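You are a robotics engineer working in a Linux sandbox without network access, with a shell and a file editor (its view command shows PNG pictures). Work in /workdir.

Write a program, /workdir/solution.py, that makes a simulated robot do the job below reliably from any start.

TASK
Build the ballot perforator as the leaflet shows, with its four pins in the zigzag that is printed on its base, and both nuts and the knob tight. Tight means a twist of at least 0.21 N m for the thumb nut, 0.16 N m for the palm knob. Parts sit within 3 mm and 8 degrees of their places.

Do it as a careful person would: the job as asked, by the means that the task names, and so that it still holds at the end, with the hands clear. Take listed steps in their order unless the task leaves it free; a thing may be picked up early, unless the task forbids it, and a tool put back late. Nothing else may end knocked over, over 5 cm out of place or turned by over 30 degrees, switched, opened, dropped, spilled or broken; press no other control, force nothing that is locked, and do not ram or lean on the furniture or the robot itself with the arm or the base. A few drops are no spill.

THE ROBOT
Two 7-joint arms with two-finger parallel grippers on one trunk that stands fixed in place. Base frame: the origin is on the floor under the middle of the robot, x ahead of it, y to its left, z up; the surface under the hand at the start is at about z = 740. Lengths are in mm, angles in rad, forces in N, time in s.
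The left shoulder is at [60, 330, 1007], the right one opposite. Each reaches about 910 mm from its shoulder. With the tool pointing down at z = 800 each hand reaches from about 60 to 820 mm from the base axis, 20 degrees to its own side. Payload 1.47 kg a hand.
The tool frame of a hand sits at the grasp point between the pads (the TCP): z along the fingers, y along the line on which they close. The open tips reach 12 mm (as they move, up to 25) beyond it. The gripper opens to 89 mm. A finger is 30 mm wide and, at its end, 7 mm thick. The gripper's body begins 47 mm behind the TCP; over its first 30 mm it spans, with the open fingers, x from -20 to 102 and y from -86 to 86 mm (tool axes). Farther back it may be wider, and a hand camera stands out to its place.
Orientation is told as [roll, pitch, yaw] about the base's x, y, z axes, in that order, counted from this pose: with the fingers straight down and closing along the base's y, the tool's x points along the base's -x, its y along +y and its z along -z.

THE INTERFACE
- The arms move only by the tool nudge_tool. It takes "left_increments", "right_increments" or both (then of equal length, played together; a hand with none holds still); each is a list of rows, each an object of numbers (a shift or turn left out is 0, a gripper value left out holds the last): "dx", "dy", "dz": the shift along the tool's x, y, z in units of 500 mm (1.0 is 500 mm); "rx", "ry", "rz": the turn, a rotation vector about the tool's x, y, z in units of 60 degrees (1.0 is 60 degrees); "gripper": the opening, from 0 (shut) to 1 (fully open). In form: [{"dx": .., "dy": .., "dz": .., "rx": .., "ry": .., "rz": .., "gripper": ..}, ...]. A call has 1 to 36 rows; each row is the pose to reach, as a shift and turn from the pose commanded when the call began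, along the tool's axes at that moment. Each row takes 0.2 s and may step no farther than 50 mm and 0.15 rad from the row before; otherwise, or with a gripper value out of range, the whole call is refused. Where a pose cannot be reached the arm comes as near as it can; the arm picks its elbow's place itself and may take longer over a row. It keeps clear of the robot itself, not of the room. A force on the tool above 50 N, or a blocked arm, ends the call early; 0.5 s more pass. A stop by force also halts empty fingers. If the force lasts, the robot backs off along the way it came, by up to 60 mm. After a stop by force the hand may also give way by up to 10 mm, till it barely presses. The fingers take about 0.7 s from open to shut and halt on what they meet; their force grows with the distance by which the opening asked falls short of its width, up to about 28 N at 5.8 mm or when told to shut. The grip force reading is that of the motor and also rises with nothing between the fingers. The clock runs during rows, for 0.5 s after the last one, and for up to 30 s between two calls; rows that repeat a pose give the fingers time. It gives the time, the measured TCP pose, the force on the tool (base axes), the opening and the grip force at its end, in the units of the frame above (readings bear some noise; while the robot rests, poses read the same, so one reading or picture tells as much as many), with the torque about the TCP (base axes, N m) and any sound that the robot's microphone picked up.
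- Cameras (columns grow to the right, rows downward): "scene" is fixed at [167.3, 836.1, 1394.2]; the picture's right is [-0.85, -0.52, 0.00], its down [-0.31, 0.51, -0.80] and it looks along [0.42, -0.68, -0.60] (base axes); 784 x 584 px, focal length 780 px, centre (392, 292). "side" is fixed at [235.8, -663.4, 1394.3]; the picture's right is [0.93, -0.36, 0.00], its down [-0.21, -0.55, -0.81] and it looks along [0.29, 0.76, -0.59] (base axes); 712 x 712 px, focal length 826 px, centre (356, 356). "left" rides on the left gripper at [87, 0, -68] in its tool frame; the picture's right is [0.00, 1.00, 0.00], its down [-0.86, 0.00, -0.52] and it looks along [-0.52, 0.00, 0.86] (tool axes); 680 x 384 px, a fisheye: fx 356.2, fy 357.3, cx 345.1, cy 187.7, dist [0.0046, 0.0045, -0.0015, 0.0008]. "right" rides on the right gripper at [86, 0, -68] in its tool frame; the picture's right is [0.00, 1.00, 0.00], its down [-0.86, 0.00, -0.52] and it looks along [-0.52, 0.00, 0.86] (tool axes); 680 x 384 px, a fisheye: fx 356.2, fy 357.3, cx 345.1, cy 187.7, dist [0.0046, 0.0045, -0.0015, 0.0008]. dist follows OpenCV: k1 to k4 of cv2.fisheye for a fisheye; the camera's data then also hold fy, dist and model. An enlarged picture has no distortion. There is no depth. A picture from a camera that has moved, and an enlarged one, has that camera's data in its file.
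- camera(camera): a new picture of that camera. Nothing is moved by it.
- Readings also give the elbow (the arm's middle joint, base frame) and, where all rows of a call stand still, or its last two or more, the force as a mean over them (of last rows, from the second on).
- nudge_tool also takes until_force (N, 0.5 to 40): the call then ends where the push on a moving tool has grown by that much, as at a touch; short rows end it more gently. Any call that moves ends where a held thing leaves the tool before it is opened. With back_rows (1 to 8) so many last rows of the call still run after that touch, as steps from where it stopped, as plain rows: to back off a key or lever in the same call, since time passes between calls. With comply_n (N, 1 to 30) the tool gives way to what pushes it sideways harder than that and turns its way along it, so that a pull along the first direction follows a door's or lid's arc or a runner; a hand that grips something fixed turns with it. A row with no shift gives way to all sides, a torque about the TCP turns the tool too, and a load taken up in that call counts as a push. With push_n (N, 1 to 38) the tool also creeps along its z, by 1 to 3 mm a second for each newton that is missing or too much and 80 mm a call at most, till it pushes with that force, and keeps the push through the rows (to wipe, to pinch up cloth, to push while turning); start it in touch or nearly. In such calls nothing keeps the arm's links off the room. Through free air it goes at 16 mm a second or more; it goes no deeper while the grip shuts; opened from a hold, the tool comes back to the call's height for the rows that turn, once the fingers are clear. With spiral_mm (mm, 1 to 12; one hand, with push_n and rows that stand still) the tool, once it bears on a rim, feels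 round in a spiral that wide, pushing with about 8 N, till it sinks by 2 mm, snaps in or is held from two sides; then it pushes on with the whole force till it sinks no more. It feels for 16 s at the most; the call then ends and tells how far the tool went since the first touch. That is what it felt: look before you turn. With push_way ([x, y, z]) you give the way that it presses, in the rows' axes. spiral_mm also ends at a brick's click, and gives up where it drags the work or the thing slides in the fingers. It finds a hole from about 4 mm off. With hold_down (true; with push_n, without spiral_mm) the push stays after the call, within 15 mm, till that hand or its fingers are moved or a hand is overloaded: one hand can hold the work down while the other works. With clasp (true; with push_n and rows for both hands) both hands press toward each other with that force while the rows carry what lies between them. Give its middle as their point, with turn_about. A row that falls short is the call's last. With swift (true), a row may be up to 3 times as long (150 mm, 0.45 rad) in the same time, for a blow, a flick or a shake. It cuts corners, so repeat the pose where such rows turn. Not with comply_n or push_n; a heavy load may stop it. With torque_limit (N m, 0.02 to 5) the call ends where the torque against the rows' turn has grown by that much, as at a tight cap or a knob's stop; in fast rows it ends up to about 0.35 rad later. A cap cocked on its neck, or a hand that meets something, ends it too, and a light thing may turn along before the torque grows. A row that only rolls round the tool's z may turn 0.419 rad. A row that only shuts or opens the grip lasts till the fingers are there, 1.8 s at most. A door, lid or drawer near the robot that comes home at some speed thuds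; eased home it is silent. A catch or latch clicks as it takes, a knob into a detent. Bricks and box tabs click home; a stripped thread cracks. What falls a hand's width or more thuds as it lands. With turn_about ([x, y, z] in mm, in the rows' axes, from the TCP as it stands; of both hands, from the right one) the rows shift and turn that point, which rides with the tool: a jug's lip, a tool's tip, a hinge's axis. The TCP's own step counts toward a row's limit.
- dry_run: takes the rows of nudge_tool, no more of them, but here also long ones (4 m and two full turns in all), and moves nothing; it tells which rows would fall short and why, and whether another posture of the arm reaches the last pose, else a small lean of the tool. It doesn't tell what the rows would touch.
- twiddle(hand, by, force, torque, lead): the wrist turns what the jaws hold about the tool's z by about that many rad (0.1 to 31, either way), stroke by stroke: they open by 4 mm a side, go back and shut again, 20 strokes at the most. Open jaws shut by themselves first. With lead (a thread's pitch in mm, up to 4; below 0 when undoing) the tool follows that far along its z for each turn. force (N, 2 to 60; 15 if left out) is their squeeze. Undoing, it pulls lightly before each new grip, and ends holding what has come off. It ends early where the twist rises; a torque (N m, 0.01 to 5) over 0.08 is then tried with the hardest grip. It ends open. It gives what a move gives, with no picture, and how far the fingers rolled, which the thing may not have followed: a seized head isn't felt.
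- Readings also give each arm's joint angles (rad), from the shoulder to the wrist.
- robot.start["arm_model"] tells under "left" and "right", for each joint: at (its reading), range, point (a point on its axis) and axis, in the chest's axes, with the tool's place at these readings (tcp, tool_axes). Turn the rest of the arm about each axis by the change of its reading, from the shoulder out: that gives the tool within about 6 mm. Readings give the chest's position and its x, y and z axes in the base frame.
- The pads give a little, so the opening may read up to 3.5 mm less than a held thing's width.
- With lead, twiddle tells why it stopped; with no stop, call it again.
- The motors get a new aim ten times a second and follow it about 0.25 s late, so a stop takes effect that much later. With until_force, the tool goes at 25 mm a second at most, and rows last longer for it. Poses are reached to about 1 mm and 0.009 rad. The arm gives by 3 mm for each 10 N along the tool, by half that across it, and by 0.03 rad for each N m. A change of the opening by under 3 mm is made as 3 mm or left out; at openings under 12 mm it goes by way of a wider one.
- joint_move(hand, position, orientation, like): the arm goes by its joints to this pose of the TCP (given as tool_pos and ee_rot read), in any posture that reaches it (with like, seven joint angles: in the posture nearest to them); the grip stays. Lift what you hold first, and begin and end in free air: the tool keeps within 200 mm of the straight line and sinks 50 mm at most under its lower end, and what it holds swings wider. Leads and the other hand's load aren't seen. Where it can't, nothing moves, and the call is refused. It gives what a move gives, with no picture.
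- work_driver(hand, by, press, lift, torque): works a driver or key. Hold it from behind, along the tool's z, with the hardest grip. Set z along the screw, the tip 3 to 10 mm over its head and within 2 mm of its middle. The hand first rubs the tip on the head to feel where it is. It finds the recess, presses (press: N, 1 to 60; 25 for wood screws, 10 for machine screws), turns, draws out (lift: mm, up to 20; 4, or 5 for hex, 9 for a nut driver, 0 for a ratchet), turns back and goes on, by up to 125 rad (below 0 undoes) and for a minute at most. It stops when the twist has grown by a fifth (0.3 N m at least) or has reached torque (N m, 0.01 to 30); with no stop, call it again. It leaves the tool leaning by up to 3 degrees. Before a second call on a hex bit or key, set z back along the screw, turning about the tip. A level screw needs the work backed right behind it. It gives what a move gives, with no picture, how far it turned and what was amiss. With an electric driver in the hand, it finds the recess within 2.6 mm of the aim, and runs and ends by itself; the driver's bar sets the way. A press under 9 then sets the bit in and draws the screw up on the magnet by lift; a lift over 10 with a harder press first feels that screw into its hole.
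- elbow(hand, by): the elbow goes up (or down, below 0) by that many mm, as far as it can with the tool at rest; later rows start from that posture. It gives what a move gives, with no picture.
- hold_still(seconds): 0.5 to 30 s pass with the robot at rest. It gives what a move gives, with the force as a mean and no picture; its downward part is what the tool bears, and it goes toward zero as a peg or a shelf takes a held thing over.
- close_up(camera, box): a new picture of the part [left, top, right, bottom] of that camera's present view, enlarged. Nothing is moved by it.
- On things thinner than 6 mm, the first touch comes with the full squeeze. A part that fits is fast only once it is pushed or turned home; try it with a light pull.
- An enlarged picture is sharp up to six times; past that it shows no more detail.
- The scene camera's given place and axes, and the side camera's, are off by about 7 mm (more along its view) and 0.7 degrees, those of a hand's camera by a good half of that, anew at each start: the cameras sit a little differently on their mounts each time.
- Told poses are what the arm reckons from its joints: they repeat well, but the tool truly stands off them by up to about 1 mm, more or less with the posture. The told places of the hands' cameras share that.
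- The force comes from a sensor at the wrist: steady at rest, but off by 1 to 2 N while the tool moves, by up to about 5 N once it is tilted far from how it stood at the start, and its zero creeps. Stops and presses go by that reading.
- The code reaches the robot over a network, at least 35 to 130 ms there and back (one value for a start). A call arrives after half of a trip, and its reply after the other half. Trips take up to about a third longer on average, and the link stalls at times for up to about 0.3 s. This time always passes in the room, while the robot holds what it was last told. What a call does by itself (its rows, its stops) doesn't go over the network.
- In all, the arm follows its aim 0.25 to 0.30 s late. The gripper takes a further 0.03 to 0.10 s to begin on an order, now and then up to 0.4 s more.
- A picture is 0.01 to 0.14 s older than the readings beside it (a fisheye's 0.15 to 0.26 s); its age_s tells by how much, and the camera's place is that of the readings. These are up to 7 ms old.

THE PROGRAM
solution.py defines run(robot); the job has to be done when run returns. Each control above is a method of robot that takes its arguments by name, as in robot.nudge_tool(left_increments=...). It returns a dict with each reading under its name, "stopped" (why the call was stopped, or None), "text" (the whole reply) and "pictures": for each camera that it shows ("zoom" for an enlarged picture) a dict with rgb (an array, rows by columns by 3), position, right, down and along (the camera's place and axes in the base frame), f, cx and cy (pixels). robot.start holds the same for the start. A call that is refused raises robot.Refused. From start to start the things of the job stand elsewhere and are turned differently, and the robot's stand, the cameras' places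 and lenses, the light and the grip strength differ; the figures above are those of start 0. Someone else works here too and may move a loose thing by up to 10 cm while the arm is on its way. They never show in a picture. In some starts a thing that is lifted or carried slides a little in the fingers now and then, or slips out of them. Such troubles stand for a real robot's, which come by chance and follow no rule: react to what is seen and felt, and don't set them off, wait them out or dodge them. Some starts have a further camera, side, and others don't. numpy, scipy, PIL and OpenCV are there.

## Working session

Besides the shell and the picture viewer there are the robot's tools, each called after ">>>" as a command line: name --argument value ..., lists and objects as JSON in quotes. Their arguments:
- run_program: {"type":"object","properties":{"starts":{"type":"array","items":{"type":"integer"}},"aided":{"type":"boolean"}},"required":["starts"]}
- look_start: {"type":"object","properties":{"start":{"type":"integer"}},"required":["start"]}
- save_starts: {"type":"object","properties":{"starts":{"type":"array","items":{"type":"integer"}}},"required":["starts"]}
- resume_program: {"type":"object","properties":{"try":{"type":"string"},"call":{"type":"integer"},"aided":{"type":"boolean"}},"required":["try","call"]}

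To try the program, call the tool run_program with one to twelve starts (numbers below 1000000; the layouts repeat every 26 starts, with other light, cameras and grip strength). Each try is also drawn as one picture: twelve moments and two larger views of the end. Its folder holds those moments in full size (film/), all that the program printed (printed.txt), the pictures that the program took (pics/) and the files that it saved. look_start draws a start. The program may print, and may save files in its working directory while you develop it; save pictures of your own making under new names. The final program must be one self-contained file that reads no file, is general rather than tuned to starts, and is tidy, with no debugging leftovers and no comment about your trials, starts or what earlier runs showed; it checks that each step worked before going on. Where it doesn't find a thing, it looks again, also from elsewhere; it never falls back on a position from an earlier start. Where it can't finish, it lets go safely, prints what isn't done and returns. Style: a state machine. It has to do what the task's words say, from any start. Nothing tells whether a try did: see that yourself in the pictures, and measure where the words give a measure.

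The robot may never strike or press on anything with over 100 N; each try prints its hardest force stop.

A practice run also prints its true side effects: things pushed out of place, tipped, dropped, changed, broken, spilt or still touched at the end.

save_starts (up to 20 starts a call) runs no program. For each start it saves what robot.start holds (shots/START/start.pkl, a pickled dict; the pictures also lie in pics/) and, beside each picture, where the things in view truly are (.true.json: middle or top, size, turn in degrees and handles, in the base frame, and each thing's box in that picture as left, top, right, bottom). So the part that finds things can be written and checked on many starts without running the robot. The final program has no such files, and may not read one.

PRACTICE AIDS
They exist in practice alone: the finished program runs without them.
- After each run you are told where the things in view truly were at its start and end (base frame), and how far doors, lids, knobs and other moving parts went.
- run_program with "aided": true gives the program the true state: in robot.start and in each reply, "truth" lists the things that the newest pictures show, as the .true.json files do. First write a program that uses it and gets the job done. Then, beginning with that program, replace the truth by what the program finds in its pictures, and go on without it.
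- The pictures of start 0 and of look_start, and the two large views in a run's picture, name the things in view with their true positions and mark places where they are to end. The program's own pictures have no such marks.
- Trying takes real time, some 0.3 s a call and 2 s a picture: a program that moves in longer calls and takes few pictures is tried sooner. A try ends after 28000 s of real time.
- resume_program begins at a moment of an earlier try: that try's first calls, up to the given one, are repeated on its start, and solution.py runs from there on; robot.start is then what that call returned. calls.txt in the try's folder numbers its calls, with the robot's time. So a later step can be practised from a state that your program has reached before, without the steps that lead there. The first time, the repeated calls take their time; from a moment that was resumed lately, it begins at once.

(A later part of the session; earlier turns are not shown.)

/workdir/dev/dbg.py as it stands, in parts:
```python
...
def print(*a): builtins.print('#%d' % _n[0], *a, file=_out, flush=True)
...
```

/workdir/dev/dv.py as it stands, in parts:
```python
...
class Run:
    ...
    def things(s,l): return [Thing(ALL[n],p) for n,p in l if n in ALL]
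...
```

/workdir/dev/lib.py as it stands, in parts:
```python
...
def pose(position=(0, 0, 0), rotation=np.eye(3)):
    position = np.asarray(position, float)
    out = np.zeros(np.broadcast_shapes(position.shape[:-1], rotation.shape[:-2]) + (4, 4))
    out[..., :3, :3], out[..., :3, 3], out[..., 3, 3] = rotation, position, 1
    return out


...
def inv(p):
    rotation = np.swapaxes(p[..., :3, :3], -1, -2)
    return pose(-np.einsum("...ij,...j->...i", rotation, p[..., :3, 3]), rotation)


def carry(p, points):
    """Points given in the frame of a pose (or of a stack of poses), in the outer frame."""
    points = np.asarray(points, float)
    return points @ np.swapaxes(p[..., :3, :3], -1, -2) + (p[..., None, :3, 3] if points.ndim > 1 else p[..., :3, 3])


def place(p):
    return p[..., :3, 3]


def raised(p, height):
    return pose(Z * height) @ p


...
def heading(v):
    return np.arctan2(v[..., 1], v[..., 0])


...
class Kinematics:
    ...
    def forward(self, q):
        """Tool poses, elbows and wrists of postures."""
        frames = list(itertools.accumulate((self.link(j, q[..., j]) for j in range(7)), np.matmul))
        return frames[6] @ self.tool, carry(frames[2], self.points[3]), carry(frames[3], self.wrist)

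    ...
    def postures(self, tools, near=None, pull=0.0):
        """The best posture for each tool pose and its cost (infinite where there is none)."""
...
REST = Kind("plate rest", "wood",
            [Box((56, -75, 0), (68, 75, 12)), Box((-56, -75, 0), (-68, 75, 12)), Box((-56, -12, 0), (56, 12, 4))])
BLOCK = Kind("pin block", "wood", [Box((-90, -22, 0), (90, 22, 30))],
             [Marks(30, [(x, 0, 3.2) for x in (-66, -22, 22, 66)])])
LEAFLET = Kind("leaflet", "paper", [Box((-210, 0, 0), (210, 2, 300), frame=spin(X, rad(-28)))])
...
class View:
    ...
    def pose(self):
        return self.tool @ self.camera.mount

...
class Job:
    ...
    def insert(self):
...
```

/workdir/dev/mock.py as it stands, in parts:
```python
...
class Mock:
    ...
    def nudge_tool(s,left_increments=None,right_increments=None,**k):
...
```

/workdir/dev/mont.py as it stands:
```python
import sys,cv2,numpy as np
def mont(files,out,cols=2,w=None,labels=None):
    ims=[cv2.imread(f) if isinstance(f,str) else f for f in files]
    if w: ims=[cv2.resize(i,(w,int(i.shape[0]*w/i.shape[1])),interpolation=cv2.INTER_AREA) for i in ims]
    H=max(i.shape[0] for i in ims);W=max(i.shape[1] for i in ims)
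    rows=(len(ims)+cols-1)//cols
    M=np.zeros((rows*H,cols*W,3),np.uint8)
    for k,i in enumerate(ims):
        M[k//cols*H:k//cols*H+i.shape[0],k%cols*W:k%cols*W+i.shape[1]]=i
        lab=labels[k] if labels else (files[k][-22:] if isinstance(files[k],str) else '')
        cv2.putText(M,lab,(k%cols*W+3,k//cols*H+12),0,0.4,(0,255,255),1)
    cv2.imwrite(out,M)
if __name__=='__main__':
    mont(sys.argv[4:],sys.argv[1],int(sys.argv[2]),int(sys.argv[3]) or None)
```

```bash
cd /workdir; L=runs/012_start0/log.txt; n=$(grep -n "PART thumb" $L | head -1 | cut -d: -f1); tail -n +$n $L | grep -v "joint" | cut -c1-330 | head -120
```

```text
#467 PART thumb nut [714. -38. 747.] right cost 0.4 pitch/roll [ 0. -0.]
#467 approach
#468     l nudge 1  p 623.2 169.6 920.3 F -0.1 0.3 -0.3 w 61.6 0.0 hardest press of base, trunk or arm so far: 47 N stops so far: 1
#470     r nudge 1  p 269.6 -530.2 1060.2 F -0.9 -0.7 0.7 w 41.6 0.1 hardest press of base, trunk or arm so far: 47 N stops so far: 1
#473     r nudge 4  p 703.7 -41.1 822.9 F -0.8 -0.8 0.5 w 41.6 0.0 hardest press of base, trunk or arm so far: 47 N stops so far: 1
#474   fit thumb nut q 0.82 [ 1.52 -0.06 -0.14] [ 0. -0.  0.]
#474 pick
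#475     r nudge 1  p 705.0 -41.7 795.0 F -0.7 -1.2 0.4 w 41.6 0.1 hardest press of base, trunk or arm so far: 47 N stops so far: 1
#476     r nudge 5 {'until_force': 6} p 705.6 -41.2 771.2 F -0.5 -0.8 0.8 w 41.6 0.0 hardest press of base, trunk or arm so far: 47 N stops so far: 1
#476 stop False
#477     r nudge 4 {'until_force': 4} p 705.6 -41.4 767.3 F -0.6 -0.8 0.8 w 41.6 0.0 hardest press of base, trunk or arm so far: 47 N stops so far: 1
#477 stop False
#478     r nudge 1  p 705.5 -41.2 767.5 F -0.7 -1.0 0.7 w 29.3 27.6 hardest press of base, trunk or arm so far: 47 N stops so far: 1
#479     r nudge 3  p 705.7 -40.8 803.0 F -0.7 -0.6 0.8 w 0.0 22.1 hardest press of base, trunk or arm so far: 47 N stops so far: 1 stopped in row 3 (right hand): the held thing left the tool; the commanded pose is now the measured one
#479 Setback: the thumb nut has left the fingers.
#479 recover
#479 search
#480     r nudge 4  p 668.7 -57.5 921.9 F -0.6 -0.7 -0.1 w 0.0 22.6 hardest press of base, trunk or arm so far: 47 N stops so far: 1
#483     l nudge 1  p 270.3 529.6 1059.8 F -0.3 0.1 0.1 w 88.3 0.1 hardest press of base, trunk or arm so far: 47 N stops so far: 1
#486     l nudge 5  p 561.9 538.4 986.6 F -1.4 0.7 0.0 w 88.3 0.0 hardest press of base, trunk or arm so far: 47 N stops so far: 1
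#488     l nudge 5  p 732.9 538.4 987.6 F -0.8 0.8 0.4 w 88.3 0.0 hardest press of base, trunk or arm so far: 47 N stops so far: 1
#490     l nudge 6  p 722.5 339.3 986.1 F -0.8 0.7 0.2 w 88.3 0.0 hardest press of base, trunk or arm so far: 47 N stops so far: 1
#492     l nudge 5  p 563.2 338.3 986.3 F -1.2 0.9 -0.2 w 88.3 0.0 hardest press of base, trunk or arm so far: 47 N stops so far: 1
#498     l nudge 5  p 562.0 137.5 986.5 F -1.2 1.0 -0.3 w 88.3 0.0 hardest press of base, trunk or arm so far: 47 N stops so far: 1
#500     l nudge 5  p 711.9 137.5 986.2 F -1.1 0.6 0.0 w 88.3 0.1 hardest press of base, trunk or arm so far: 47 N stops so far: 1
#504     r nudge 1  p 269.9 -529.8 1060.3 F -0.6 -0.9 0.9 w 88.7 0.1 hardest press of base, trunk or arm so far: 47 N stops so far: 1
#511     r nudge 7  p 731.3 -65.9 984.5 F -0.3 -1.6 0.1 w 88.7 0.1 hardest press of base, trunk or arm so far: 47 N stops so far: 1
#513     r nudge 5  p 561.0 -65.7 983.3 F -0.1 -1.8 -0.1 w 88.7 0.1 hardest press of base, trunk or arm so far: 47 N stops so far: 1
#515     r nudge 5  p 391.3 -64.0 984.6 F -0.3 -1.9 0.2 w 88.7 0.1 hardest press of base, trunk or arm so far: 47 N stops so far: 1
#516 choose
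#516 PART thumb nut [678. -30. 747.] left cost 0.8 pitch/roll [ 0. -0.]
#516 approach
#519     l nudge 1  p 270.1 529.9 1060.7 F -0.2 0.2 0.0 w 42.0 0.1 hardest press of base, trunk or arm so far: 47 N stops so far: 1
#522     l nudge 4  p 678.3 -29.9 823.4 F -0.2 0.4 0.0 w 42.0 0.0 hardest press of base, trunk or arm so far: 47 N stops so far: 1
#523   fit thumb nut q 0.50 [-0.34  0.04 -0.03] [-0.  0. -0.]
#523 pick
#524     l nudge 3  p 678.4 -29.6 797.1 F 0.1 0.7 0.5 w 42.0 0.1 hardest press of base, trunk or arm so far: 47 N stops so far: 1
#524 residual sd [0.44 0.5  0.5 ] [1.1  2.07 1.33]
#525     l nudge 5 {'until_force': 6} p 677.9 -29.6 771.5 F -0.6 0.3 0.1 w 42.0 0.1 hardest press of base, trunk or arm so far: 47 N stops so far: 1
#525 stop False
#526     l nudge 4 {'until_force': 4} p 677.2 -30.2 768.0 F -0.3 0.3 0.3 w 42.0 0.1 hardest press of base, trunk or arm so far: 47 N stops so far: 1
#526 stop False
#527     l nudge 1  p 677.1 -30.2 767.9 F -0.2 0.1 0.3 w 30.4 28.5 hardest press of base, trunk or arm so far: 47 N stops so far: 1
#528     l nudge 3  p 677.0 -30.4 803.8 F 0.2 0.8 -0.1 w 30.4 27.9 hardest press of base, trunk or arm so far: 47 N stops so far: 1
#528 inspect
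#529   fit thumb nut q 0.49 [-0.48 -0.06  0.64] [-0.36  2.49 -0.  ]
#529 align
#530     l nudge 4  p 643.0 -10.0 922.4 F -0.3 0.2 -0.1 w 30.4 27.8 hardest press of base, trunk or arm so far: 47 N stops so far: 1
#532     l nudge 1  p 624.8 103.5 902.5 F -0.3 0.4 -0.2 w 30.4 28.1 hardest press of base, trunk or arm so far: 47 N stops so far: 1
#533   fit base q 0.68 [ 0.15  0.32 -0.05] [-0.02 -0.08 -0.  ]
#534     l nudge 1  p 625.5 103.8 887.7 F -0.3 0.4 -0.6 w 30.4 27.8 hardest press of base, trunk or arm so far: 47 N stops so far: 1
#535   fit thumb nut q 0.60 [ 0.7  -0.47  0.28] [ 0.12 -0.81 -0.  ]
#535 insert
#536     l nudge 2  p 625.9 105.0 875.5 F -0.1 0.4 -0.5 w 30.4 28.4 hardest press of base, trunk or arm so far: 47 N stops so far: 1
#537     l nudge 14 {'until_force': 5} p 626.6 105.7 866.5 F -0.5 1.8 4.4 w 30.4 27.4 hardest press of base, trunk or arm so far: 47 N stops so far: 1
#537 entered 6.525461012604637 False
#537 tighten
#538     l twidd  {'by': 2, 'lead': 2.5, 'torque': 0.3} p 628.2 104.6 860.8 F -0.1 0.6 0.0 w 46.0 0.0 hardest press of base, trunk or arm so far: 47 N stops so far: 1 fingers rolled: 2.007 strokes: 2
#538 height 6.764162716829446
#539   fit thumb nut q 0.56 [ 0.11 -0.37  2.76] [ 0.  0. -0.]
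#539 seen height [0.37 0.05 9.52]
#540     l twidd  {'by': 4, 'lead': 2.5, 'torque': 0.3} p 628.0 106.3 861.5 F -0.3 0.5 0.2 w 46.7 0.1 hardest press of base, trunk or arm so far: 47 N stops so far: 1 fingers rolled: 3.997 strokes: 3
#540 height 7.469984109056554
#541   fit thumb nut q 0.62 [-0.71 -0.68 -2.77] [ 0. -0.  0.]
#541 seen height [ 0.65 -0.76  4.7 ]
#542     l twidd  {'by': 6, 'lead': 2.5, 'torque': 0.3} p 626.1 105.3 859.3 F 0.6 0.0 0.3 w 7.6 27.4 hardest press of base, trunk or arm so far: 47 N stops so far: 1 fingers rolled: 2.443 strokes: 2 stopped: the grip shut on nothing
#542 height 5.258287343188385
#543   fit thumb nut q 0.65 [ 0.22  0.42 -4.76] [ 0. -0. -0.]
#543 seen height [-0.41  0.23  0.5 ]
#544     l twidd  {'by': 12, 'lead': 2.5, 'torque': 0.3} p 626.4 105.5 860.1 F -0.5 0.6 0.4 w 14.4 0.0 hardest press of base, trunk or arm so far: 47 N stops so far: 1 fingers rolled: 10.996 strokes: 10
#544 height 6.07056437976712
#545   fit thumb nut q 0.66 [-0.13  0.06 -6.43] [ 0. -0.  0.]
#545 seen height [-0.06 -0.13 -0.36]
#546     l twidd  {'by': 20, 'lead': 2.5, 'torque': 0.3} p 625.7 105.0 861.3 F -0.1 0.4 0.3 w 14.4 0.1 hardest press of base, trunk or arm so far: 47 N stops so far: 1 fingers rolled: 16.232 strokes: 8
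#546 height 7.280244936158738
#547   fit thumb nut q 0.64 [ 0.07 -0.16 -6.12] [ 0.  0. -0.]
#547 seen height [0.17 0.06 1.16]
#548     l twidd  {'by': 20, 'lead': 2.5, 'torque': 0.3} p 626.8 106.0 862.9 F -0.2 0.3 0.2 w 14.1 0.0 hardest press of base, trunk or arm so far: 47 N stops so far: 1 fingers rolled: 12.549 strokes: 8
#548 height 8.890722811745377
#549   fit thumb nut q 0.61 [-0.28  0.09 -6.43] [-0. -0.  0.]
#549 seen height [-0.1  -0.28  2.46]
#550     l nudge 1  p 626.8 106.0 862.9 F -0.1 0.4 0.2 w 38.0 0.0 hardest press of base, trunk or arm so far: 47 N stops so far: 1
#551     l nudge 3  p 627.2 106.3 912.5 F -0.1 0.4 -0.4 w 38.0 0.0 hardest press of base, trunk or arm so far: 47 N stops so far: 1
#551 verify
#552   fit thumb nut q 0.56 [ 1.92 -1.94  2.36] [ 0.04 -0.04 -0.  ]
#552 choose
#552 PART thumb nut [749.  14. 746.] left cost 1.0 pitch/roll [16. -0.]
#552 approach
#553     l nudge 1  p 627.2 106.4 912.5 F -0.4 0.3 -0.3 w 41.2 0.0 hardest press of base, trunk or arm so far: 47 N stops so far: 1
#555     l nudge 3  p 741.8 21.8 824.2 F -0.2 0.8 0.5 w 41.2 0.1 hardest press of base, trunk or arm so far: 47 N stops so far: 1
#556   fit thumb nut q 0.80 [ 0.57  0.46 -0.14] [-0. -0. -0.]
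#556 pick
#557     l nudge 3  p 747.7 17.7 797.7 F -0.4 1.0 0.3 w 41.2 0.1 hardest press of base, trunk or arm so far: 47 N stops so far: 1
#558     l nudge 5 {'until_force': 6} p 750.7 11.4 774.5 F -0.4 0.7 0.1 w 41.2 0.1 hardest press of base, trunk or arm so far: 47 N stops so far: 1
#558 stop False
#559     l nudge 4 {'until_force': 4} p 751.5 10.6 770.2 F -0.3 0.7 0.6 w 41.2 0.0 hardest press of base, trunk or arm so far: 47 N stops so far: 1
#559 stop False
#560     l nudge 1  p 751.5 10.6 770.2 F -0.2 0.8 0.7 w 30.0 27.6 hardest press of base, trunk or arm so far: 47 N stops so far: 1
#561     l nudge 3  p 751.3 10.7 805.3 F -0.4 0.7 -0.2 w 30.0 27.8 hardest press of base, trunk or arm so far: 47 N stops so far: 1
#561 inspect
#562   fit thumb nut q 0.78 [-1.18 -0.05  1.13] [0.1  0.1  0.03]
#562 set_down
#563     l nudge 4  p 715.0 27.5 923.6 F -0.5 0.9 -0.5 w 30.0 27.6 hardest press of base, trunk or arm so far: 47 N stops so far: 1
#565     l nudge 3  p 464.6 58.0 822.8 F 0.5 0.2 -0.1 w 30.0 28.4 hardest press of base, trunk or arm so far: 47 N stops so far: 1
#566     l nudge 2  p 464.2 58.4 778.3 F 0.2 0.5 0.1 w 30.0 28.2 hardest press of base, trunk or arm so far: 47 N stops so far: 1
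#567     l nudge 9 {'until_force': 3} p 464.8 58.4 770.8 F 0.6 0.2 0.2 w 30.0 28.2 hardest press of base, trunk or arm so far: 47 N stops so far: 1 stopped in row 9 (left hand): FORCE
#568     l nudge 1  p 464.7 58.4 770.8 F 0.5 0.2 0.3 w 38.8 0.0 hardest press of base, trunk or arm so far: 47 N stops so far: 1
#569     l nudge 3  p 464.9 58.3 820.6 F 0.3 0.7 0.1 w 39.1 0.1 hardest press of base, trunk or arm so far: 47 N stops so far: 1
#569 choose
#569 PART thumb nut [470.  60. 745.] left cost 0.0 pitch/roll [-0.  0.]
#569 approach
#570     l nudge 1  p 464.9 58.3 820.6 F 0.3 0.5 0.3 w 42.0 0.0 hardest press of base, trunk or arm so far: 47 N stops so far: 1
#571     l nudge 3  p 470.9 59.5 821.0 F -0.2 0.3 0.3 w 42.0 0.2 hardest press of base, trunk or arm so far: 47 N stops so far: 1
#572   fit thumb nut q 0.75 [-0.81 -0.2  -0.14] [-0.  0.  0.]
#572 pick
#573     l nudge 1  p 469.7 59.4 793.7 F 0.3 0.5 0.0 w 42.0 0.0 hardest press of base, trunk or arm so far: 47 N stops so far: 1
#574     l nudge 5 {'until_force': 6} p 469.8 59.4 770.0 F 0.1 0.4 0.2 w 42.0 0.1 hardest press of base, trunk or arm so far: 47 N stops so far: 1
#574 stop False
#575     l nudge 4 {'until_force': 4} p 469.7 59.3 765.2 F -0.4 0.3 0.5 w 42.0 0.0 hardest press of base, trunk or arm so far: 47 N stops so far: 1
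#575 stop False
```

```bash
cd /workdir; L=runs/012_start11/log.txt; n=$(grep -n "PART marking" $L | head -1 | cut -d: -f1); tail -n +$n $L | cut -c1-200 | head -70
```

```text
#259 PART marking pin [603. 250. 745.] left cost 0.3 pitch/roll [0. 0.]
#259 approach
#260     r nudge 1  p 495.3 204.7 920.3 F 0.1 0.1 0.1 w 60.9 0.1
#261     r joint   p 571.8 -294.6 1071.2 F -0.2 0.1 -0.4 w 60.9 0.0
#262     r joint   p 271.4 -530.2 1060.6 F 0.3 0.1 0.0 w 60.9 0.0
#263     l nudge 1  p 271.0 529.8 1060.0 F 0.2 0.0 -0.2 w 23.4 0.0
#264     l joint   p 601.0 223.7 921.9 F 0.0 0.1 -0.4 w 23.4 0.1
#265     l nudge 3  p 601.5 222.4 821.1 F 0.0 0.2 -0.2 w 23.4 0.0
#265 residual sd [0.42 0.49 0.48] [1.01 2.37 1.25]
#266   fit marking pin q 0.63 [ 0.43 -0.11  0.08] [ 0.   -0.   -0.08]
#266 pick
#267     l nudge 1  p 602.0 222.0 794.4 F -0.1 0.0 -0.4 w 23.4 0.2
#268     l nudge 5 {'until_force': 6} p 602.1 221.9 770.8 F 0.1 0.0 -0.1 w 23.4 0.1
#268 stop False
#269     l nudge 4 {'until_force': 4} p 602.3 221.9 766.3 F 0.1 0.0 -0.3 w 23.4 0.1
#269 stop False
#270     l nudge 1  p 602.4 221.8 766.4 F 0.1 0.1 -0.4 w 11.9 27.4
#271     l nudge 3  p 602.8 222.0 802.1 F 0.1 0.2 -0.6 w 11.9 27.9
#271 inspect
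#272   fit marking pin q 0.55 [ 0.07 -0.66  0.03] [-0.01 -0.29 -0.06]
#272 align
#273     l nudge 4  p 601.8 221.6 922.2 F 0.0 0.0 -0.5 w 11.9 27.8
#274     l joint   p 620.0 129.1 988.8 F -0.2 0.0 -0.6 w 11.9 27.8
#275     l joint   p 597.1 55.3 930.4 F 0.0 0.3 -0.6 w 11.9 27.9
#276     l joint   p 526.4 116.8 943.7 F -0.1 0.0 0.0 w 11.9 27.6
#277    REFUSED joint_move joint_move was refused: it found no way there; nothing moved
#277 Setback: joint_move was refused: it found no way there; nothing moved.
#277 recover
#277 inspect
#278   fit marking pin q 0.77 [ 0.23 -0.06 -0.08] [-0.    0.07 -0.  ]
#278 align
#279    REFUSED joint_move joint_move was refused: it found no way there; nothing moved
#279 Setback: joint_move was refused: it found no way there; nothing moved.
#279 recover
#279 inspect
#280   fit marking pin q 0.77 [ 0.07  0.01 -0.06] [ 0.   -0.02  0.01]
#280 align
#281    REFUSED joint_move joint_move was refused: it found no way there; nothing moved
#281 Setback: joint_move was refused: it found no way there; nothing moved.
#281 recover
#281 inspect
#282   fit marking pin q 0.77 [ 0.03 -0.01 -0.01] [0.   0.02 0.02]
#282 align
#283    REFUSED joint_move joint_move was refused: it found no way there; nothing moved
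#283 Setback: joint_move was refused: it found no way there; nothing moved.
#283 recover
#283 inspect
#284   fit marking pin q 0.77 [ 0.02 -0.01 -0.01] [-0.    0.   -0.01]
#284 align
#285    REFUSED joint_move joint_move was refused: it found no way there; nothing moved
#285 Setback: joint_move was refused: it found no way there; nothing moved.
```

```bash
cd /workdir; cat > dev/lg.sh <<'E'
#!/bin/bash
# lg.sh RUN FROM TO : log lines of calls FROM..TO
awk -v a=$2 -v b=$3 '{n=substr($1,2)+0; if(n>=a&&n<=b)print}' runs/$1/log.txt | sed -E 's/hardest press of base, trunk or arm so far: ([0-9]+) N stops so far: ([0-9]+)//; s/ +/ /g; s/.until_force.: /uf/' | cut -c1-${4:-230}
E
chmod +x dev/lg.sh; L=runs/012_start0/log.txt; grep -n -m1 -B6 -A6 "hardest press" $L | cut -c1-420; echo; dev/lg.sh 012_start0 576 710 | grep -E "twidd|seen|entered|Setback|PART|fit" | head -70
```

```text
420-#323     l nudge 1  p 593.7 185.0 874.6 F -1.8 2.8 0.5 w 12.0 28.0
421-#324   fit marking pin q 0.77 [-0.05 -0.03 -0.73] [ 0.01 -0.28  0.1 ]
422-#324 insert
423-#325     l nudge 8 {'until_force': 6} p 594.1 184.4 859.9 F -1.9 2.3 0.0 w 12.0 27.1
424-#326     l nudge 7  p 594.1 184.6 855.1 F -1.8 2.5 0.4 w 12.0 28.2
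425-#326 probe [0. 0.] push 0.4 depth 2.5
426:#327     l nudge 7 {'until_force': 5} p 593.6 184.8 851.0 F -1.6 2.6 -0.1 w 12.0 27.6 the left forearm leant on something, up to 48 N hardest press of base, trunk or arm so far: 47 N stops so far: 1 stopped in row 7 (left hand): the arm was blocked (forearm on something outside); the commanded pose is now the measured one
427-#327 height 25.951655008552166 True
428-#328     l nudge 1  p 593.6 184.7 851.1 F -1.9 2.5 0.0 w 20.7 0.1 hardest press of base, trunk or arm so far: 47 N stops so far: 1
429-#329     l nudge 4  p 593.6 184.4 914.9 F -1.8 2.8 0.2 w 20.7 0.0 hardest press of base, trunk or arm so far: 47 N stops so far: 1
430-#329 verify
431-#330   fit marking pin q 0.74 [-0.54 -0.44  0.6 ] [ 0.03 -0.05 -0.  ]
432-#330 choose

#578 fit thumb nut q 0.81 [-1.05 -0.55 -0.04] [-0.27 0.24 0. ]
#579 Setback: the thumb nut has left the fingers.
#613 PART thumb nut [513. 57. 747.] left cost 0.0 pitch/roll [-0. 0.]
#620 fit thumb nut q 0.58 [ 1.08 -1.81 -0.17] [-0. -0. 0.]
#626 fit thumb nut q 0.75 [-1.67 -0.24 4.25] [-0.21 1.51 -0.01]
#628 fit base q 0.78 [-0.22 -0.14 0.54] [ 0.01 -0.12 -0.18]
#630 fit thumb nut q 0.79 [-1.19 -0.1 1.18] [-0.04 -0.86 0. ]
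#632 entered 9.237442324940957 False
#633 l twidd {'by': 2, 'lead': 2.5, 'torque': 0.3} p 621.1 228.4 868.6 F 0.1 0.2 0.2 w 44.8 0.0 fingers rolled: 2.007 strokes: 2
#634 fit thumb nut q 0.78 [ 0.19 0.16 -5.03] [ 0. 0. -0.]
#634 seen height [-0.15 0.19 3.99]
#635 l twidd {'by': 4, 'lead': 2.5, 'torque': 0.3} p 622.8 228.4 872.8 F 0.1 0.4 0.4 w 0.0 22.1 fingers rolled: 0.698 strokes: 1 stopped: the grip shut on nothing
#636 fit thumb nut q 0.78 [ 0.22 0.18 -7.46] [-0. 0. -0.]
#636 seen height [-0.17 0.22 5.77]
#637 l twidd {'by': 6, 'lead': 2.5, 'torque': 0.3} p 622.9 228.4 872.8 F 0.1 0.3 0.3 w 0.0 22.6 fingers rolled: 0.0 strokes: 0 stopped: the jaws are shut, and hold nothing
#638 fit thumb nut q 0.78 [ 0.2 0.18 -7.43] [-0. 0. -0.]
#638 seen height [-0.17 0.2 5.8 ]
#639 l twidd {'by': 12, 'lead': 2.5, 'torque': 0.3} p 622.9 228.4 872.8 F 0.2 0.5 0.4 w 0.0 22.5 fingers rolled: 0.0 strokes: 0 stopped: the jaws are shut, and hold nothing
#640 fit thumb nut q 0.78 [ 0.2 0.17 -7.44] [-0. 0. -0.]
#640 seen height [-0.16 0.2 5.79]
#641 l twidd {'by': 20, 'lead': 2.5, 'torque': 0.3} p 622.9 228.4 872.8 F 0.2 0.4 0.3 w 0.0 22.8 fingers rolled: 0.0 strokes: 0 stopped: the jaws are shut, and hold nothing
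#642 fit thumb nut q 0.78 [ 0.2 0.17 -7.43] [ 0. 0. -0.]
#642 seen height [-0.17 0.19 5.8 ]
#643 l twidd {'by': 20, 'lead': 2.5, 'torque': 0.3} p 622.9 228.4 872.8 F 0.2 0.5 0.3 w 0.0 22.5 fingers rolled: 0.0 strokes: 0 stopped: the jaws are shut, and hold nothing
#644 fit thumb nut q 0.78 [ 0.23 0.19 -7.43] [-0. 0. -0.]
#644 seen height [-0.18 0.23 5.8 ]
#648 fit thumb nut q 0.79 [-0.64 0.35 3.49] [-0.07 0.1 0. ]
#648 PART palm knob [ 782. -124. 755.] right cost 1.0 pitch/roll [16. -0.]
#654 fit palm knob q 0.73 [-0.98 0.06 0.11] [-0. 0. 0.]
#660 fit palm knob q 0.81 [ 0.64 0.03 -0.19] [ 0.1 -0.38 0.03]
#667 PART palm knob [471. 60. 755.] left cost 0.1 pitch/roll [0. 0.]
#675 fit palm knob q 0.74 [-1.44 0.42 0.18] [ 0. 0. -0.]
#681 fit palm knob q 0.81 [-0.19 0.09 -0.32] [ 0.38 -1.56 0. ]
#683 fit press plate q 0.76 [-1.08 0.47 -0.57] [-0.02 -0.02 0.03]
#685 fit palm knob q 0.72 [-1.14 -0.54 0.26] [ 2.1 -0.24 0.05]
#687 entered 1.9495234687478842 True
#688 l twidd {'by': 2, 'lead': 2.5, 'torque': 0.3} p 623.4 169.1 873.4 F 0.4 0.7 0.2 w 54.3 0.1 fingers rolled: 2.007 strokes: 2
#689 fit palm knob q 0.81 [ 1.14 -0.77 -1.26] [ 0. 0. -0.]
#689 seen height [0.82 1.1 9.1 ]
#690 l twidd {'by': 4, 'lead': 2.5, 'torque': 0.3} p 621.1 171.1 874.5 F -0.1 0.6 0.0 w 55.7 0.1 fingers rolled: 3.997 strokes: 2
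#691 fit palm knob q 0.57 [-0.04 0.98 -0.9 ] [-0. 0. 0.]
#691 seen height [-0.97 -0.02 10.66]
#692 l twidd {'by': 6, 'lead': 2.5, 'torque': 0.3} p 622.4 170.8 874.7 F 0.1 0.2 0.3 w 55.3 0.0 fingers rolled: 6.004 strokes: 3
#693 fit palm knob q 0.74 [ 0.39 -0.34 -3.85] [-0. 0. 0.]
#693 seen height [0.36 0.37 7.83]
#694 l twidd {'by': 12, 'lead': 2.5, 'torque': 0.3} p 624.0 173.5 886.5 F 0.2 0.2 0.6 w 0.0 19.4 fingers rolled: 10.123 strokes: 4 stopped: the grip shut on nothing
#695 fit palm knob q 0.80 [ 0.88 -0.97 -18.35] [ 0. 0. -0.]
#695 seen height [1.01 0.83 5.02]
#696 l twidd {'by': 20, 'lead': 2.5, 'torque': 0.3} p 624.1 173.6 886.5 F 0.2 0.2 0.4 w 0.0 19.4 fingers rolled: 0.0 strokes: 0 stopped: the jaws are shut, and hold nothing
#697 fit palm knob q 0.68 [ 0.11 -0.49 -19.91] [ 0. 0. -0.]
#697 seen height [0.49 0.08 3.45]
#698 l twidd {'by': 20, 'lead': 2.5, 'torque': 0.3} p 624.1 173.6 886.5 F 0.3 0.3 0.4 w 0.0 19.7 fingers rolled: 0.0 strokes: 0 stopped: the jaws are shut, and hold nothing
#699 fit palm knob q 0.80 [ 0.91 -0.96 -18.49] [ 0. 0. -0.]
#699 seen height [1. 0.86 4.87]
#703 fit palm knob q 0.82 [1.46 0.37 5.1 ] [ 0.02 0.15 -0. ]
```

```bash
cd /workdir; cat dev/dv.py | head -50; cat dev/raw.py; python dev/dv.py 0 523 535 539 541 543 626 630 634 636 685 689 695
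```

```text
"""offline helpers for runs made with dev/dbg.py;  CLI: dv.py run n1 n2 ... -> v/a.png with fit overlays"""
from ld import *
ALL={k.name:k for k in [*KINDS.values(),LEAFLET]}
class Run:
    def __init__(s,run):
        s.dir=sorted(glob.glob(f'/workdir/runs/{run}' if '_' in str(run) else f'/workdir/runs/*_start{run}'))[-1]; s.d=pickle.load(open(s.dir+'/dbg.pkl','rb')); s.cams={h:Camera(*c) for h,c in s.d['cams'].items()}; s.fits=s.d['fits']
    def view(s,n):
        z=dict(s.d['views'][n],rgb=cv2.imread(f'{s.dir}/my{n:04d}.jpg')[:,:,::-1].copy()); return View(z,s.cams[z['hand']],z['tool'],z['w'])
    def things(s,l): return [Thing(ALL[n],p) for n,p in l if n in ALL]
    def pic(s,n,crop=False):
        v=s.view(n); F=[f for f in s.fits if f['n']==n]
        if not F: return draw(v,[])
        best={}
        for f in sorted(F,key=lambda f:f['q']): best[f['kind']]=f
        T=[Thing(ALL[f['kind']],f['pose']) for f in best.values()]
        return draw(v,T,s.things(F[-1]['others']),crop=T[0] if crop else None)
if __name__=='__main__':
    r=Run(sys.argv[1]); N=list(map(int,sys.argv[2:])); c=min(len(N),4 if len(N)>6 else 3)
    mont([r.pic(n) for n in N],'/workdir/v/a.png',c,min(600,1500//c),[str(n) for n in N])
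import numpy as np, pickle, time
out=open('log.txt','w')
def P(*a): print(*a,file=out,flush=True)
def show(r,tag='',h='left'):
    P(tag,'t',r['time'],'p',*r[h+'_tool_pos'],'r',*r[h+'_ee_rot'],'F',*r[h+'_wrist_force'],'T',*r[h+'_torque'],'w',r[h+'_grip_width'],r[h+'_grasp_force'],*[l[:230] for l in r['text'].split('\n') if l and not l.startswith(('left','right','chest','time'))]); return r
def go(robot,d,n=1,h='left',**k):
    return robot.nudge_tool(**{h+'_increments':[dict(zip(('dx','dy','dz'),(np.array(d,float)/500*(i+1)/n).tolist())) for i in range(n)]},**k)
```

View /workdir/v/a.png

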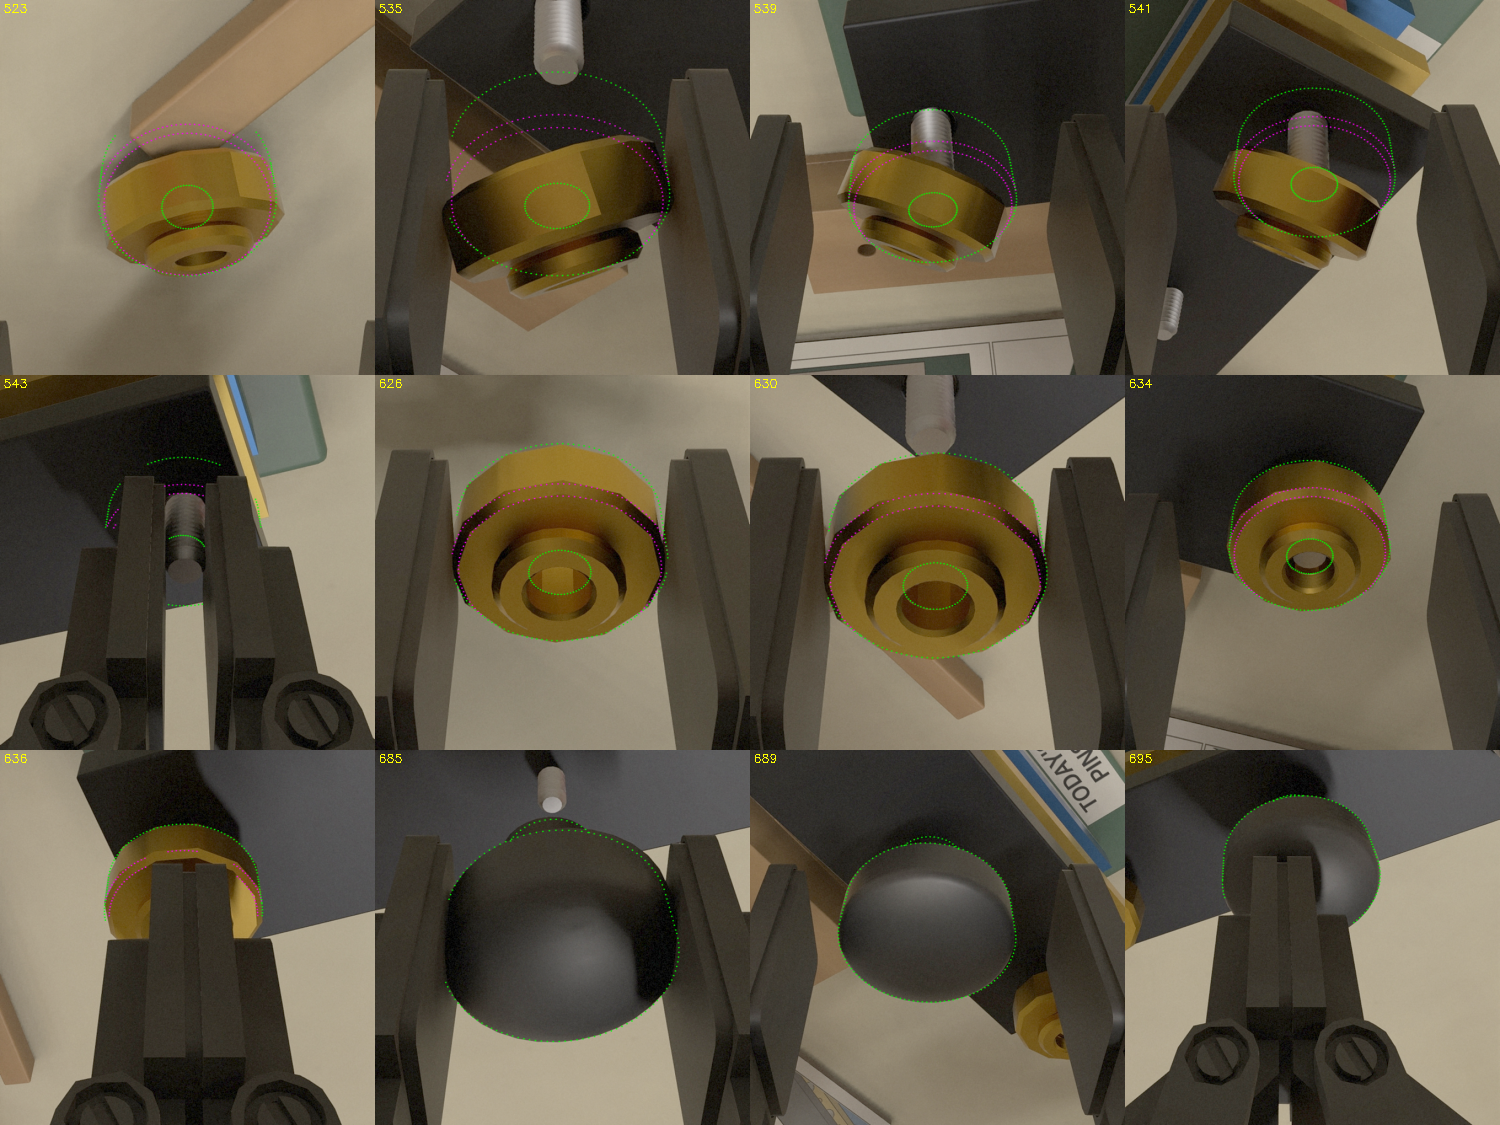

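```bash
cd /workdir; ls runs/012_start0 | grep -v "^my" ; ls runs/012_start0/film runs/012_start0/pics | head -30; sed -n 316,330p runs/012_start0/calls.txt | cut -c1-420; sed -n 274,279p runs/012_start11/calls.txt | cut -c1-420; du -sh runs; df -h . | tail -1
```

```text
calls.txt
dbg.pkl
film
film.png
log.txt
pics
printed.txt
solution.py
runs/012_start0/film:
00_0s.png
01_35s.png
02_109s.png
03_153s.png
04_234s.png
05_327s.png
06_504s.png
07_691s.png
08_850s.png
09_1028s.png
10_1296s.png
11_1512s.png

runs/012_start0/pics:
000_left.json
000_left.png
000_right.json
000_right.png
000_scene.json
000_scene.png
000_side.json
000_side.png
005_zoom.json
005_zoom.png
007_zoom.json
007_zoom.png
009_zoom.json
009_zoom.png
012_zoom.json
316 563.5 s nudge_tool
317 564.6 s joint_move
318 566.3 s joint_move
319 567.9 s joint_move
320 569.1 s joint_move
321 570.1 s nudge_tool
322 570.6 s close_up
323 571.5 s nudge_tool
324 572.1 s close_up
325 574.4 s nudge_tool
326 576.3 s nudge_tool
327 579.2 s nudge_tool
328 580.1 s nudge_tool
329 581.5 s nudge_tool
330 582.1 s close_up
274 465.3 s joint_move
275 466.9 s joint_move
276 468.6 s joint_move
277 469.2 s close_up
278 470.2 s close_up
279 471.1 s close_up
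1.3G	runs
/dev/vda        252G  2.8G   79G   4% /
```

```bash
cd /workdir
dev/lg.sh 012_start0 308 323 150; cat dev/ld.py | head -40; cat dev/mock.py
```

```text
#308 l nudge 3 p 508.3 36.3 820.2 F -0.1 0.2 -0.1 w 23.6 0.0
#309 fit marking pin q 0.59 [-0.78 0.09 0.07] [ 0. -0. 0.24]
#309 pick
#310 l nudge 1 p 508.0 36.0 794.0 F -0.3 0.3 0.1 w 23.6 0.0
#311 l nudge 5 {uf6} p 507.7 36.1 769.9 F -0.1 0.4 0.0 w 23.6 0.2
#311 stop False
#312 l nudge 4 {uf4} p 507.7 36.2 765.1 F 0.2 0.3 -0.1 w 23.6 0.0
#312 stop False
#313 l nudge 1 p 507.6 36.1 766.2 F 0.1 0.3 -0.1 w 12.3 27.5
#314 l nudge 3 p 507.5 36.3 801.1 F 0.0 0.4 -0.3 w 12.3 27.8
#314 inspect
#315 fit marking pin q 0.59 [ 0.38 -0.09 -0.27] [-0.01 -0.08 -0.1 ]
#315 align
#316 l nudge 4 p 507.1 35.8 921.4 F -0.1 0.6 -0.3 w 12.3 28.0
#317 l joint p 579.2 47.5 999.6 F -1.0 1.0 -0.3 w 12.3 27.8
#318 l joint p 649.2 89.9 973.7 F -1.7 1.2 0.1 w 12.3 27.6
#319 l joint p 633.4 146.0 1000.6 F -2.1 2.4 0.2 w 12.3 28.5
#320 l joint p 595.6 185.2 949.1 F -1.6 2.8 0.5 w 12.0 28.2
#321 l nudge 2 p 595.6 185.3 888.7 F -2.0 2.6 0.5 w 12.0 28.0
#322 fit pin plate q 0.82 [-2.14 -0.28 0.55] [-0.02 0. -0.18]
#323 l nudge 1 p 593.7 185.0 874.6 F -1.8 2.8 0.5 w 12.0 28.0
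import json,cv2,numpy as np,sys,pickle,glob,os
sys.path.insert(0,'/workdir/dev')
from mont import mont
np.set_printoptions(precision=2,suppress=True,linewidth=170)
def loadlog(run,tag=None):
    L=pickle.load(open(f'/workdir/runs/{run}/log.pkl','rb'))
    L=[z for z in L if tag is None or z['tag']==tag]
    if L and 'png' not in L[0]:
        J={}
        for f in glob.glob(f'/workdir/runs/{run}/pics/*zoom.json'):
            c=json.load(open(f)); J[tuple(np.round(c['position'],1))+(c['f'],c['cx'])]=f[:-5]+'.png'
        for z in L:
            k=tuple(np.round((z['tool']@z['mount'])[:3,3],1))+(z['f'],z['cx'])
            if k in J: z['rgb']=cv2.imread(J[k])[:,:,::-1].copy()
        return [z for z in L if 'rgb' in z]
    for z in L: z['rgb']=cv2.imread(f"/workdir/runs/{run}/{z['png']}")[:,:,::-1].copy()
    return L
def truth(s):
    T={}
    for f in glob.glob(f'/workdir/shots/{s%26}/pics/*.true.json'):
        for t in json.load(open(f))['things']: T[(t['name'],tuple(t['centre']))]=t
    return list(T.values())
from lib import *
import lib
KINDS={'perforator base':BASE,'die plate':DIE,'guide plate':GUIDE,'pin plate':CARRIER,'press plate':PRESS,'marking pin':PIN,'buffer sleeve':SLEEVE,'thumb nut':NUT,'palm knob':KNOB,'plate rest':REST,'pin block':BLOCK}
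def views(run,tag=None,cams=None):
    L=loadlog(run,tag); cams={} if cams is None else cams; V=[]
    for z in L:
        c=cams.setdefault(z['hand'],Camera(z['mount'],z['mount']))
        v=View(z,c,z['tool'],z['w']); v.tag=z['tag']; v.hand=z['hand']; v.z=z; V.append(v)
    return V,cams
def tthing(t):
    k=KINDS[t['name']]; return Thing(k,pose(np.array(t['centre'])-Z*t['size'][2]/2,turn(Z,rad(t['yaw']))))
def draw(v,things,others=(),crop=None,gamma=.6,size=None):
    im=(255*(v.rgb[:,:,::-1]/255.)**gamma).astype(np.uint8).copy(); o=np.zeros(2); s=1
    if crop is not None:
        p=v.project(carry(crop.pose,crop.kind.hull)); c=(p.min(0)+p.max(0))/2; h=np.ptp(p,axis=0).max()*.58; o=c-h; size=size or 680; s=size/(2*h)
        im=cv2.warpAffine(im,np.array([[s,0,-o[0]*s],[0,s,-o[1]*s]]),(size,size),flags=cv2.INTER_CUBIC)
    for t in things:
        P,_,w=visible_edges(t,place(v.pose),[*others,v.fingers],t.kind.size/60)
"""kinematic mock with perfect perception: mock.py START...  (uses things{S}.pkl)"""
from ld import *; import time,types,traceback,builtins
ALL={k.name:k for k in [*KINDS.values(),LEAFLET]}
class Mock:
    class Refused(Exception): pass
    def __init__(s,n):
        s.start=pickle.load(open(f'/workdir/shots/{n}/start.pkl','rb')); s.r={k:v for k,v in s.start.items() if k!='pictures'}; s.r.update(stopped=None,text=''); s.n=0
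        s.H={h:Hand(types.SimpleNamespace(robot=s,readings=s.r),h) for h in HANDS}; s.T=[Thing(ALL[k],p) for k,p in pickle.load(open(f'/workdir/dev/things{n}.pkl','rb'))]; s.held={}; s.notes=[]
    def put(s,h,T,q=None):
        H=s.H[h]; Q,_=H.arm.solutions(T[None]); Q=Q[((Q>H.arm.limits[:,0])&(Q<H.arm.limits[:,1])).all(1)]
        if not len(Q): s.notes.append('unreachable row'); return
        q=Q[norm(Q-(H.joints if q is None else q)).argmin()]
        s.r[h+'_tool_pos']=place(T).tolist(); s.r[h+'_ee_rot']=Rotation.from_matrix(T[:3,:3]@DOWN).as_euler('xyz').tolist(); s.r[h+'_joint angles']=q.tolist()
        if h in s.held: s.held[h][0].pose=T@s.held[h][1]
    def done(s,**k): s.n+=1; assert s.n<1500,'too many calls'; return dict(s.r,**k)
    def nudge_tool(s,left_increments=None,right_increments=None,**k):
        h='left' if left_increments else 'right'; rows=left_increments or right_increments; row=rows[-1]; H=s.H[h]; T0=H.pose
        for r in rows[len(rows)//2:][:1]+[row]: s.put(h,T0@twist(np.array([r.get(a,0) for a in ('dx','dy','dz','rx','ry','rz')])*np.r_[[500]*3,[np.pi/3]*3]))
        if 'gripper' in row:
            w=row['gripper']*89
            if w==0:
                c=carry(H.pose,18*Z); t=min((t for t in s.T if t.kind.width),key=lambda t:norm(carry(t.pose,t.kind.waist*Z)-c))
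                if norm(carry(t.pose,t.kind.waist*Z)-c)<45 and H.opening>t.kind.width: s.held[h]=(t,inv(H.pose)@t.pose); w=t.kind.width-1.5
            else: s.held.pop(h,None)
            s.r[h+'_grip_width']=w; s.r[h+'_grasp_force']=28*(h in s.held)
        return s.done()
    def joint_move(s,hand,position,orientation,like): s.put(hand,pose(position,Rotation.from_euler('xyz',orientation).as_matrix()@DOWN),np.array(like)); return s.done()
    def hold_still(s,**k): return s.done()
    def twiddle(s,hand,**k):
        if hand in s.held: s.put(hand,raised(s.H[hand].pose,826-s.held[hand][0].pose[2,3])); s.held.pop(hand)
        return s.done(text='the twist reached the torque')
    def close_up(s,camera,box):
        C=s.H[camera].pose@s.H[camera].camera.told; s.n+=1
        return dict(pictures=dict(zoom=dict(rgb=np.zeros((8,8,3),np.uint8),f=500,cx=4,cy=4,position=place(C),right=C[:3,0],down=C[:3,1],along=C[:3,2])))
def simulate(n,verbose=False,change=None):
    m=Mock(n); log=[]
    if change: change(m)
    def fit(thing,views,others,reach,spread,axes=None):
        t=min((t for t in m.T if t.kind is thing.kind),key=lambda t:norm(t.middle-thing.middle))
        if norm(t.middle-thing.middle)>25: return thing.pose,0.1
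        S=t.pose@(spins(t.kind) if t.kind is not BASE else np.eye(4)[None]); return S[np.argmax([np.trace(inv(thing.pose)@x) for x in S])],0.8
    lib.fit=fit; lib.table_hue=lambda v:0; lib.calibrate=lambda *a:np.full(4,.2); lib.read_zigzag=lambda *a:PIN_HOLES[[1,2,5,6]]
    lib.find=lambda kind,views,known,count,*a:[Thing(kind,t.pose) for t in m.T if t.kind is kind and not any(k.kind is kind and norm((k.middle-t.middle)[:2])<8 for k in known)][:count]
    lib.time=types.SimpleNamespace(sleep=lambda t:0); lib.print=lambda *a:log.append(' '.join(map(str,a)))
    job=lib.Job(m); m.job=job; t0=time.time(); err=''
    try: job.run()
    except Exception: err=traceback.format_exc()[-(900 if verbose else 330):]
    if verbose: builtins.print(*log[-40:],sep=' | ')
    builtins.print(n,'filled',len(job.filled),'calls',m.n,'%.0fs'%(time.time()-t0),'relays',sum('set_down' in l for l in log),set(m.notes) or '',err,flush=True)
if __name__=='__main__':
    for n in sys.argv[1:]: simulate(int(n),len(sys.argv)==2)
```

```bash
cd /workdir/dev; cat > /tmp/a.py <<'E'
import sys; sys.path.insert(0,'/workdir/dev')
from dv import *; import mock
m=mock.Mock(0); H=m.H['left']; a=H.arm
print(a.points-a.shoulder, a.limits.T, a.upper,a.fore, carry(inv(a.tool),a.points[4:]))
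r=Run('012_start0'); T=r.things(r.d['things'])
for t in T:
    if t.kind in (LEAFLET,BLOCK,REST): print(t.kind.name,place(t.pose),np.degrees(heading(t.pose[:3,0])))
for f in r.fits:
    if f['kind']=='pin plate' and f['n']>300:
        v=r.d['views'][f['n']+2]; tool=v['tool']; H=m.H[v['hand']]; a=H.arm
        q,c=a.postures(raised(tool,-23)[None]); t,e,w=a.forward(q[0]); print(f['n'],v['hand'],'x',tool[:3,0],'z',tool[:3,2],'q',q[0],c,'elbow',e,'wrist',w)
E
python /tmp/a.py; grep -E "^#[0-9]+ (height|probe)" ../runs/012_start0/log.txt | head -40 | cut -c1-50 | paste - - -
```

```text
[[   0.      0.      0.  ]
 [   0.      0.      0.  ]
 [ -14.93  172.91  236.  ]
 [  26.06  147.69  257.1 ]
 [ 296.17  -66.12  325.2 ]
 [ 296.17  -66.12  325.2 ]
 [ 350.95 -118.64  228.2 ]] [[-3.05 -2.02 -3.05 -0.05 -3.05 -1.66 -3.05]
 [ 3.05  2.06  3.05  3.16  3.05  3.11  3.05]] 297.6435848436959 351.16001906270134 [[  54.68   52.72 -246.78]
 [  54.68   52.72 -246.78]
 [   0.03    0.03 -149.8 ]]
leaflet [815.74 174.16 740.44] -89.39493310224807
pin block [728.56 139.04 739.46] 89.89297594099845
plate rest [549.64 400.25 739.98] 82.33900094396684
plate rest [600.04 -98.37 739.51] 87.20936454577226
322 left x [ 0.11 -0.05  0.99] z [ 0.88 -0.46 -0.12] q [-0.57  1.06  0.68  2.41 -0.48 -1.31 -0.6 ] [0.44] elbow [ 310.32  449.87 1114.73] wrist [348.84 262.1  820.49]
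#157 probe [0. 0.] push 0.0 depth 3.2	#159 probe [0. 0.] push 0.1 depth 3.2	#160 height 2.1199081029304807 False
#182 probe [0. 0.] push 0.0 depth 2.6	#184 probe [0. 0.] push 0.1 depth 2.4	#185 height 2.7636384847861564 False
#203 probe [0. 0.] push 0.1 depth 3.6	#205 probe [0. 0.] push 0.9 depth 1.7	#206 probe [0.7 0. ] push 1.1 depth 1.7
#207 probe [0.57 0.41] push 1.2 depth 1.7	#208 probe [0.22 0.67] push 1.5 depth 1.8	#209 probe [-0.22  0.67] push 1.6 depth 1.8
#210 probe [-0.57  0.41] push 1.9 depth 1.8	#211 probe [-0.7  0. ] push 2.0 depth 1.8	#212 probe [-0.57 -0.41] push 1.7 depth 2.0
#213 probe [-0.22 -0.67] push 1.8 depth 2.0	#214 probe [ 0.22 -0.67] push 2.4 depth 2.0	#215 probe [ 0.57 -0.41] push 2.3 depth 2.0
#216 probe [1.4 0. ] push 2.8 depth 2.0	#217 probe [1.18 0.76] push 0.2 depth 3.8	#218 height 1.444640518285155 False
#238 probe [0. 0.] push -1.2 depth 3.7	#240 probe [0. 0.] push 3.4 depth 1.0	#241 probe [0.7 0. ] push 2.7 depth 1.0
#242 probe [0.57 0.41] push 3.4 depth 1.0	#243 probe [0.22 0.67] push 3.3 depth 1.1	#244 probe [-0.22  0.67] push 3.2 depth 1.1
#245 probe [-0.57  0.41] push 2.9 depth 1.1	#246 probe [-0.7  0. ] push 2.7 depth 1.1	#247 probe [-0.57 -0.41] push 2.1 depth 1.1
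#248 probe [-0.22 -0.67] push 2.1 depth 1.2	#249 probe [ 0.22 -0.67] push 2.0 depth 1.2	#250 probe [ 0.57 -0.41] push 0.0 depth 3.2
#251 height 2.087514120122705 False	#269 probe [0. 0.] push -0.2 depth 3.2	#271 probe [0. 0.] push -0.2 depth 3.3
#272 height 1.6411302048527432 False	#297 probe [0. 0.] push 0.2 depth 3.0	#298 height 3.7373569814712937 False
#326 probe [0. 0.] push 0.4 depth 2.5		Traceback (most recent call last):
  File "/tmp/a.py", line 10, in <module>
    v=r.d['views'][f['n']+2]; tool=v['tool']; H=m.H[v['hand']]; a=H.arm
      ~~~~~~~~~~~~^^^^^^^^^^
KeyError: 353
```

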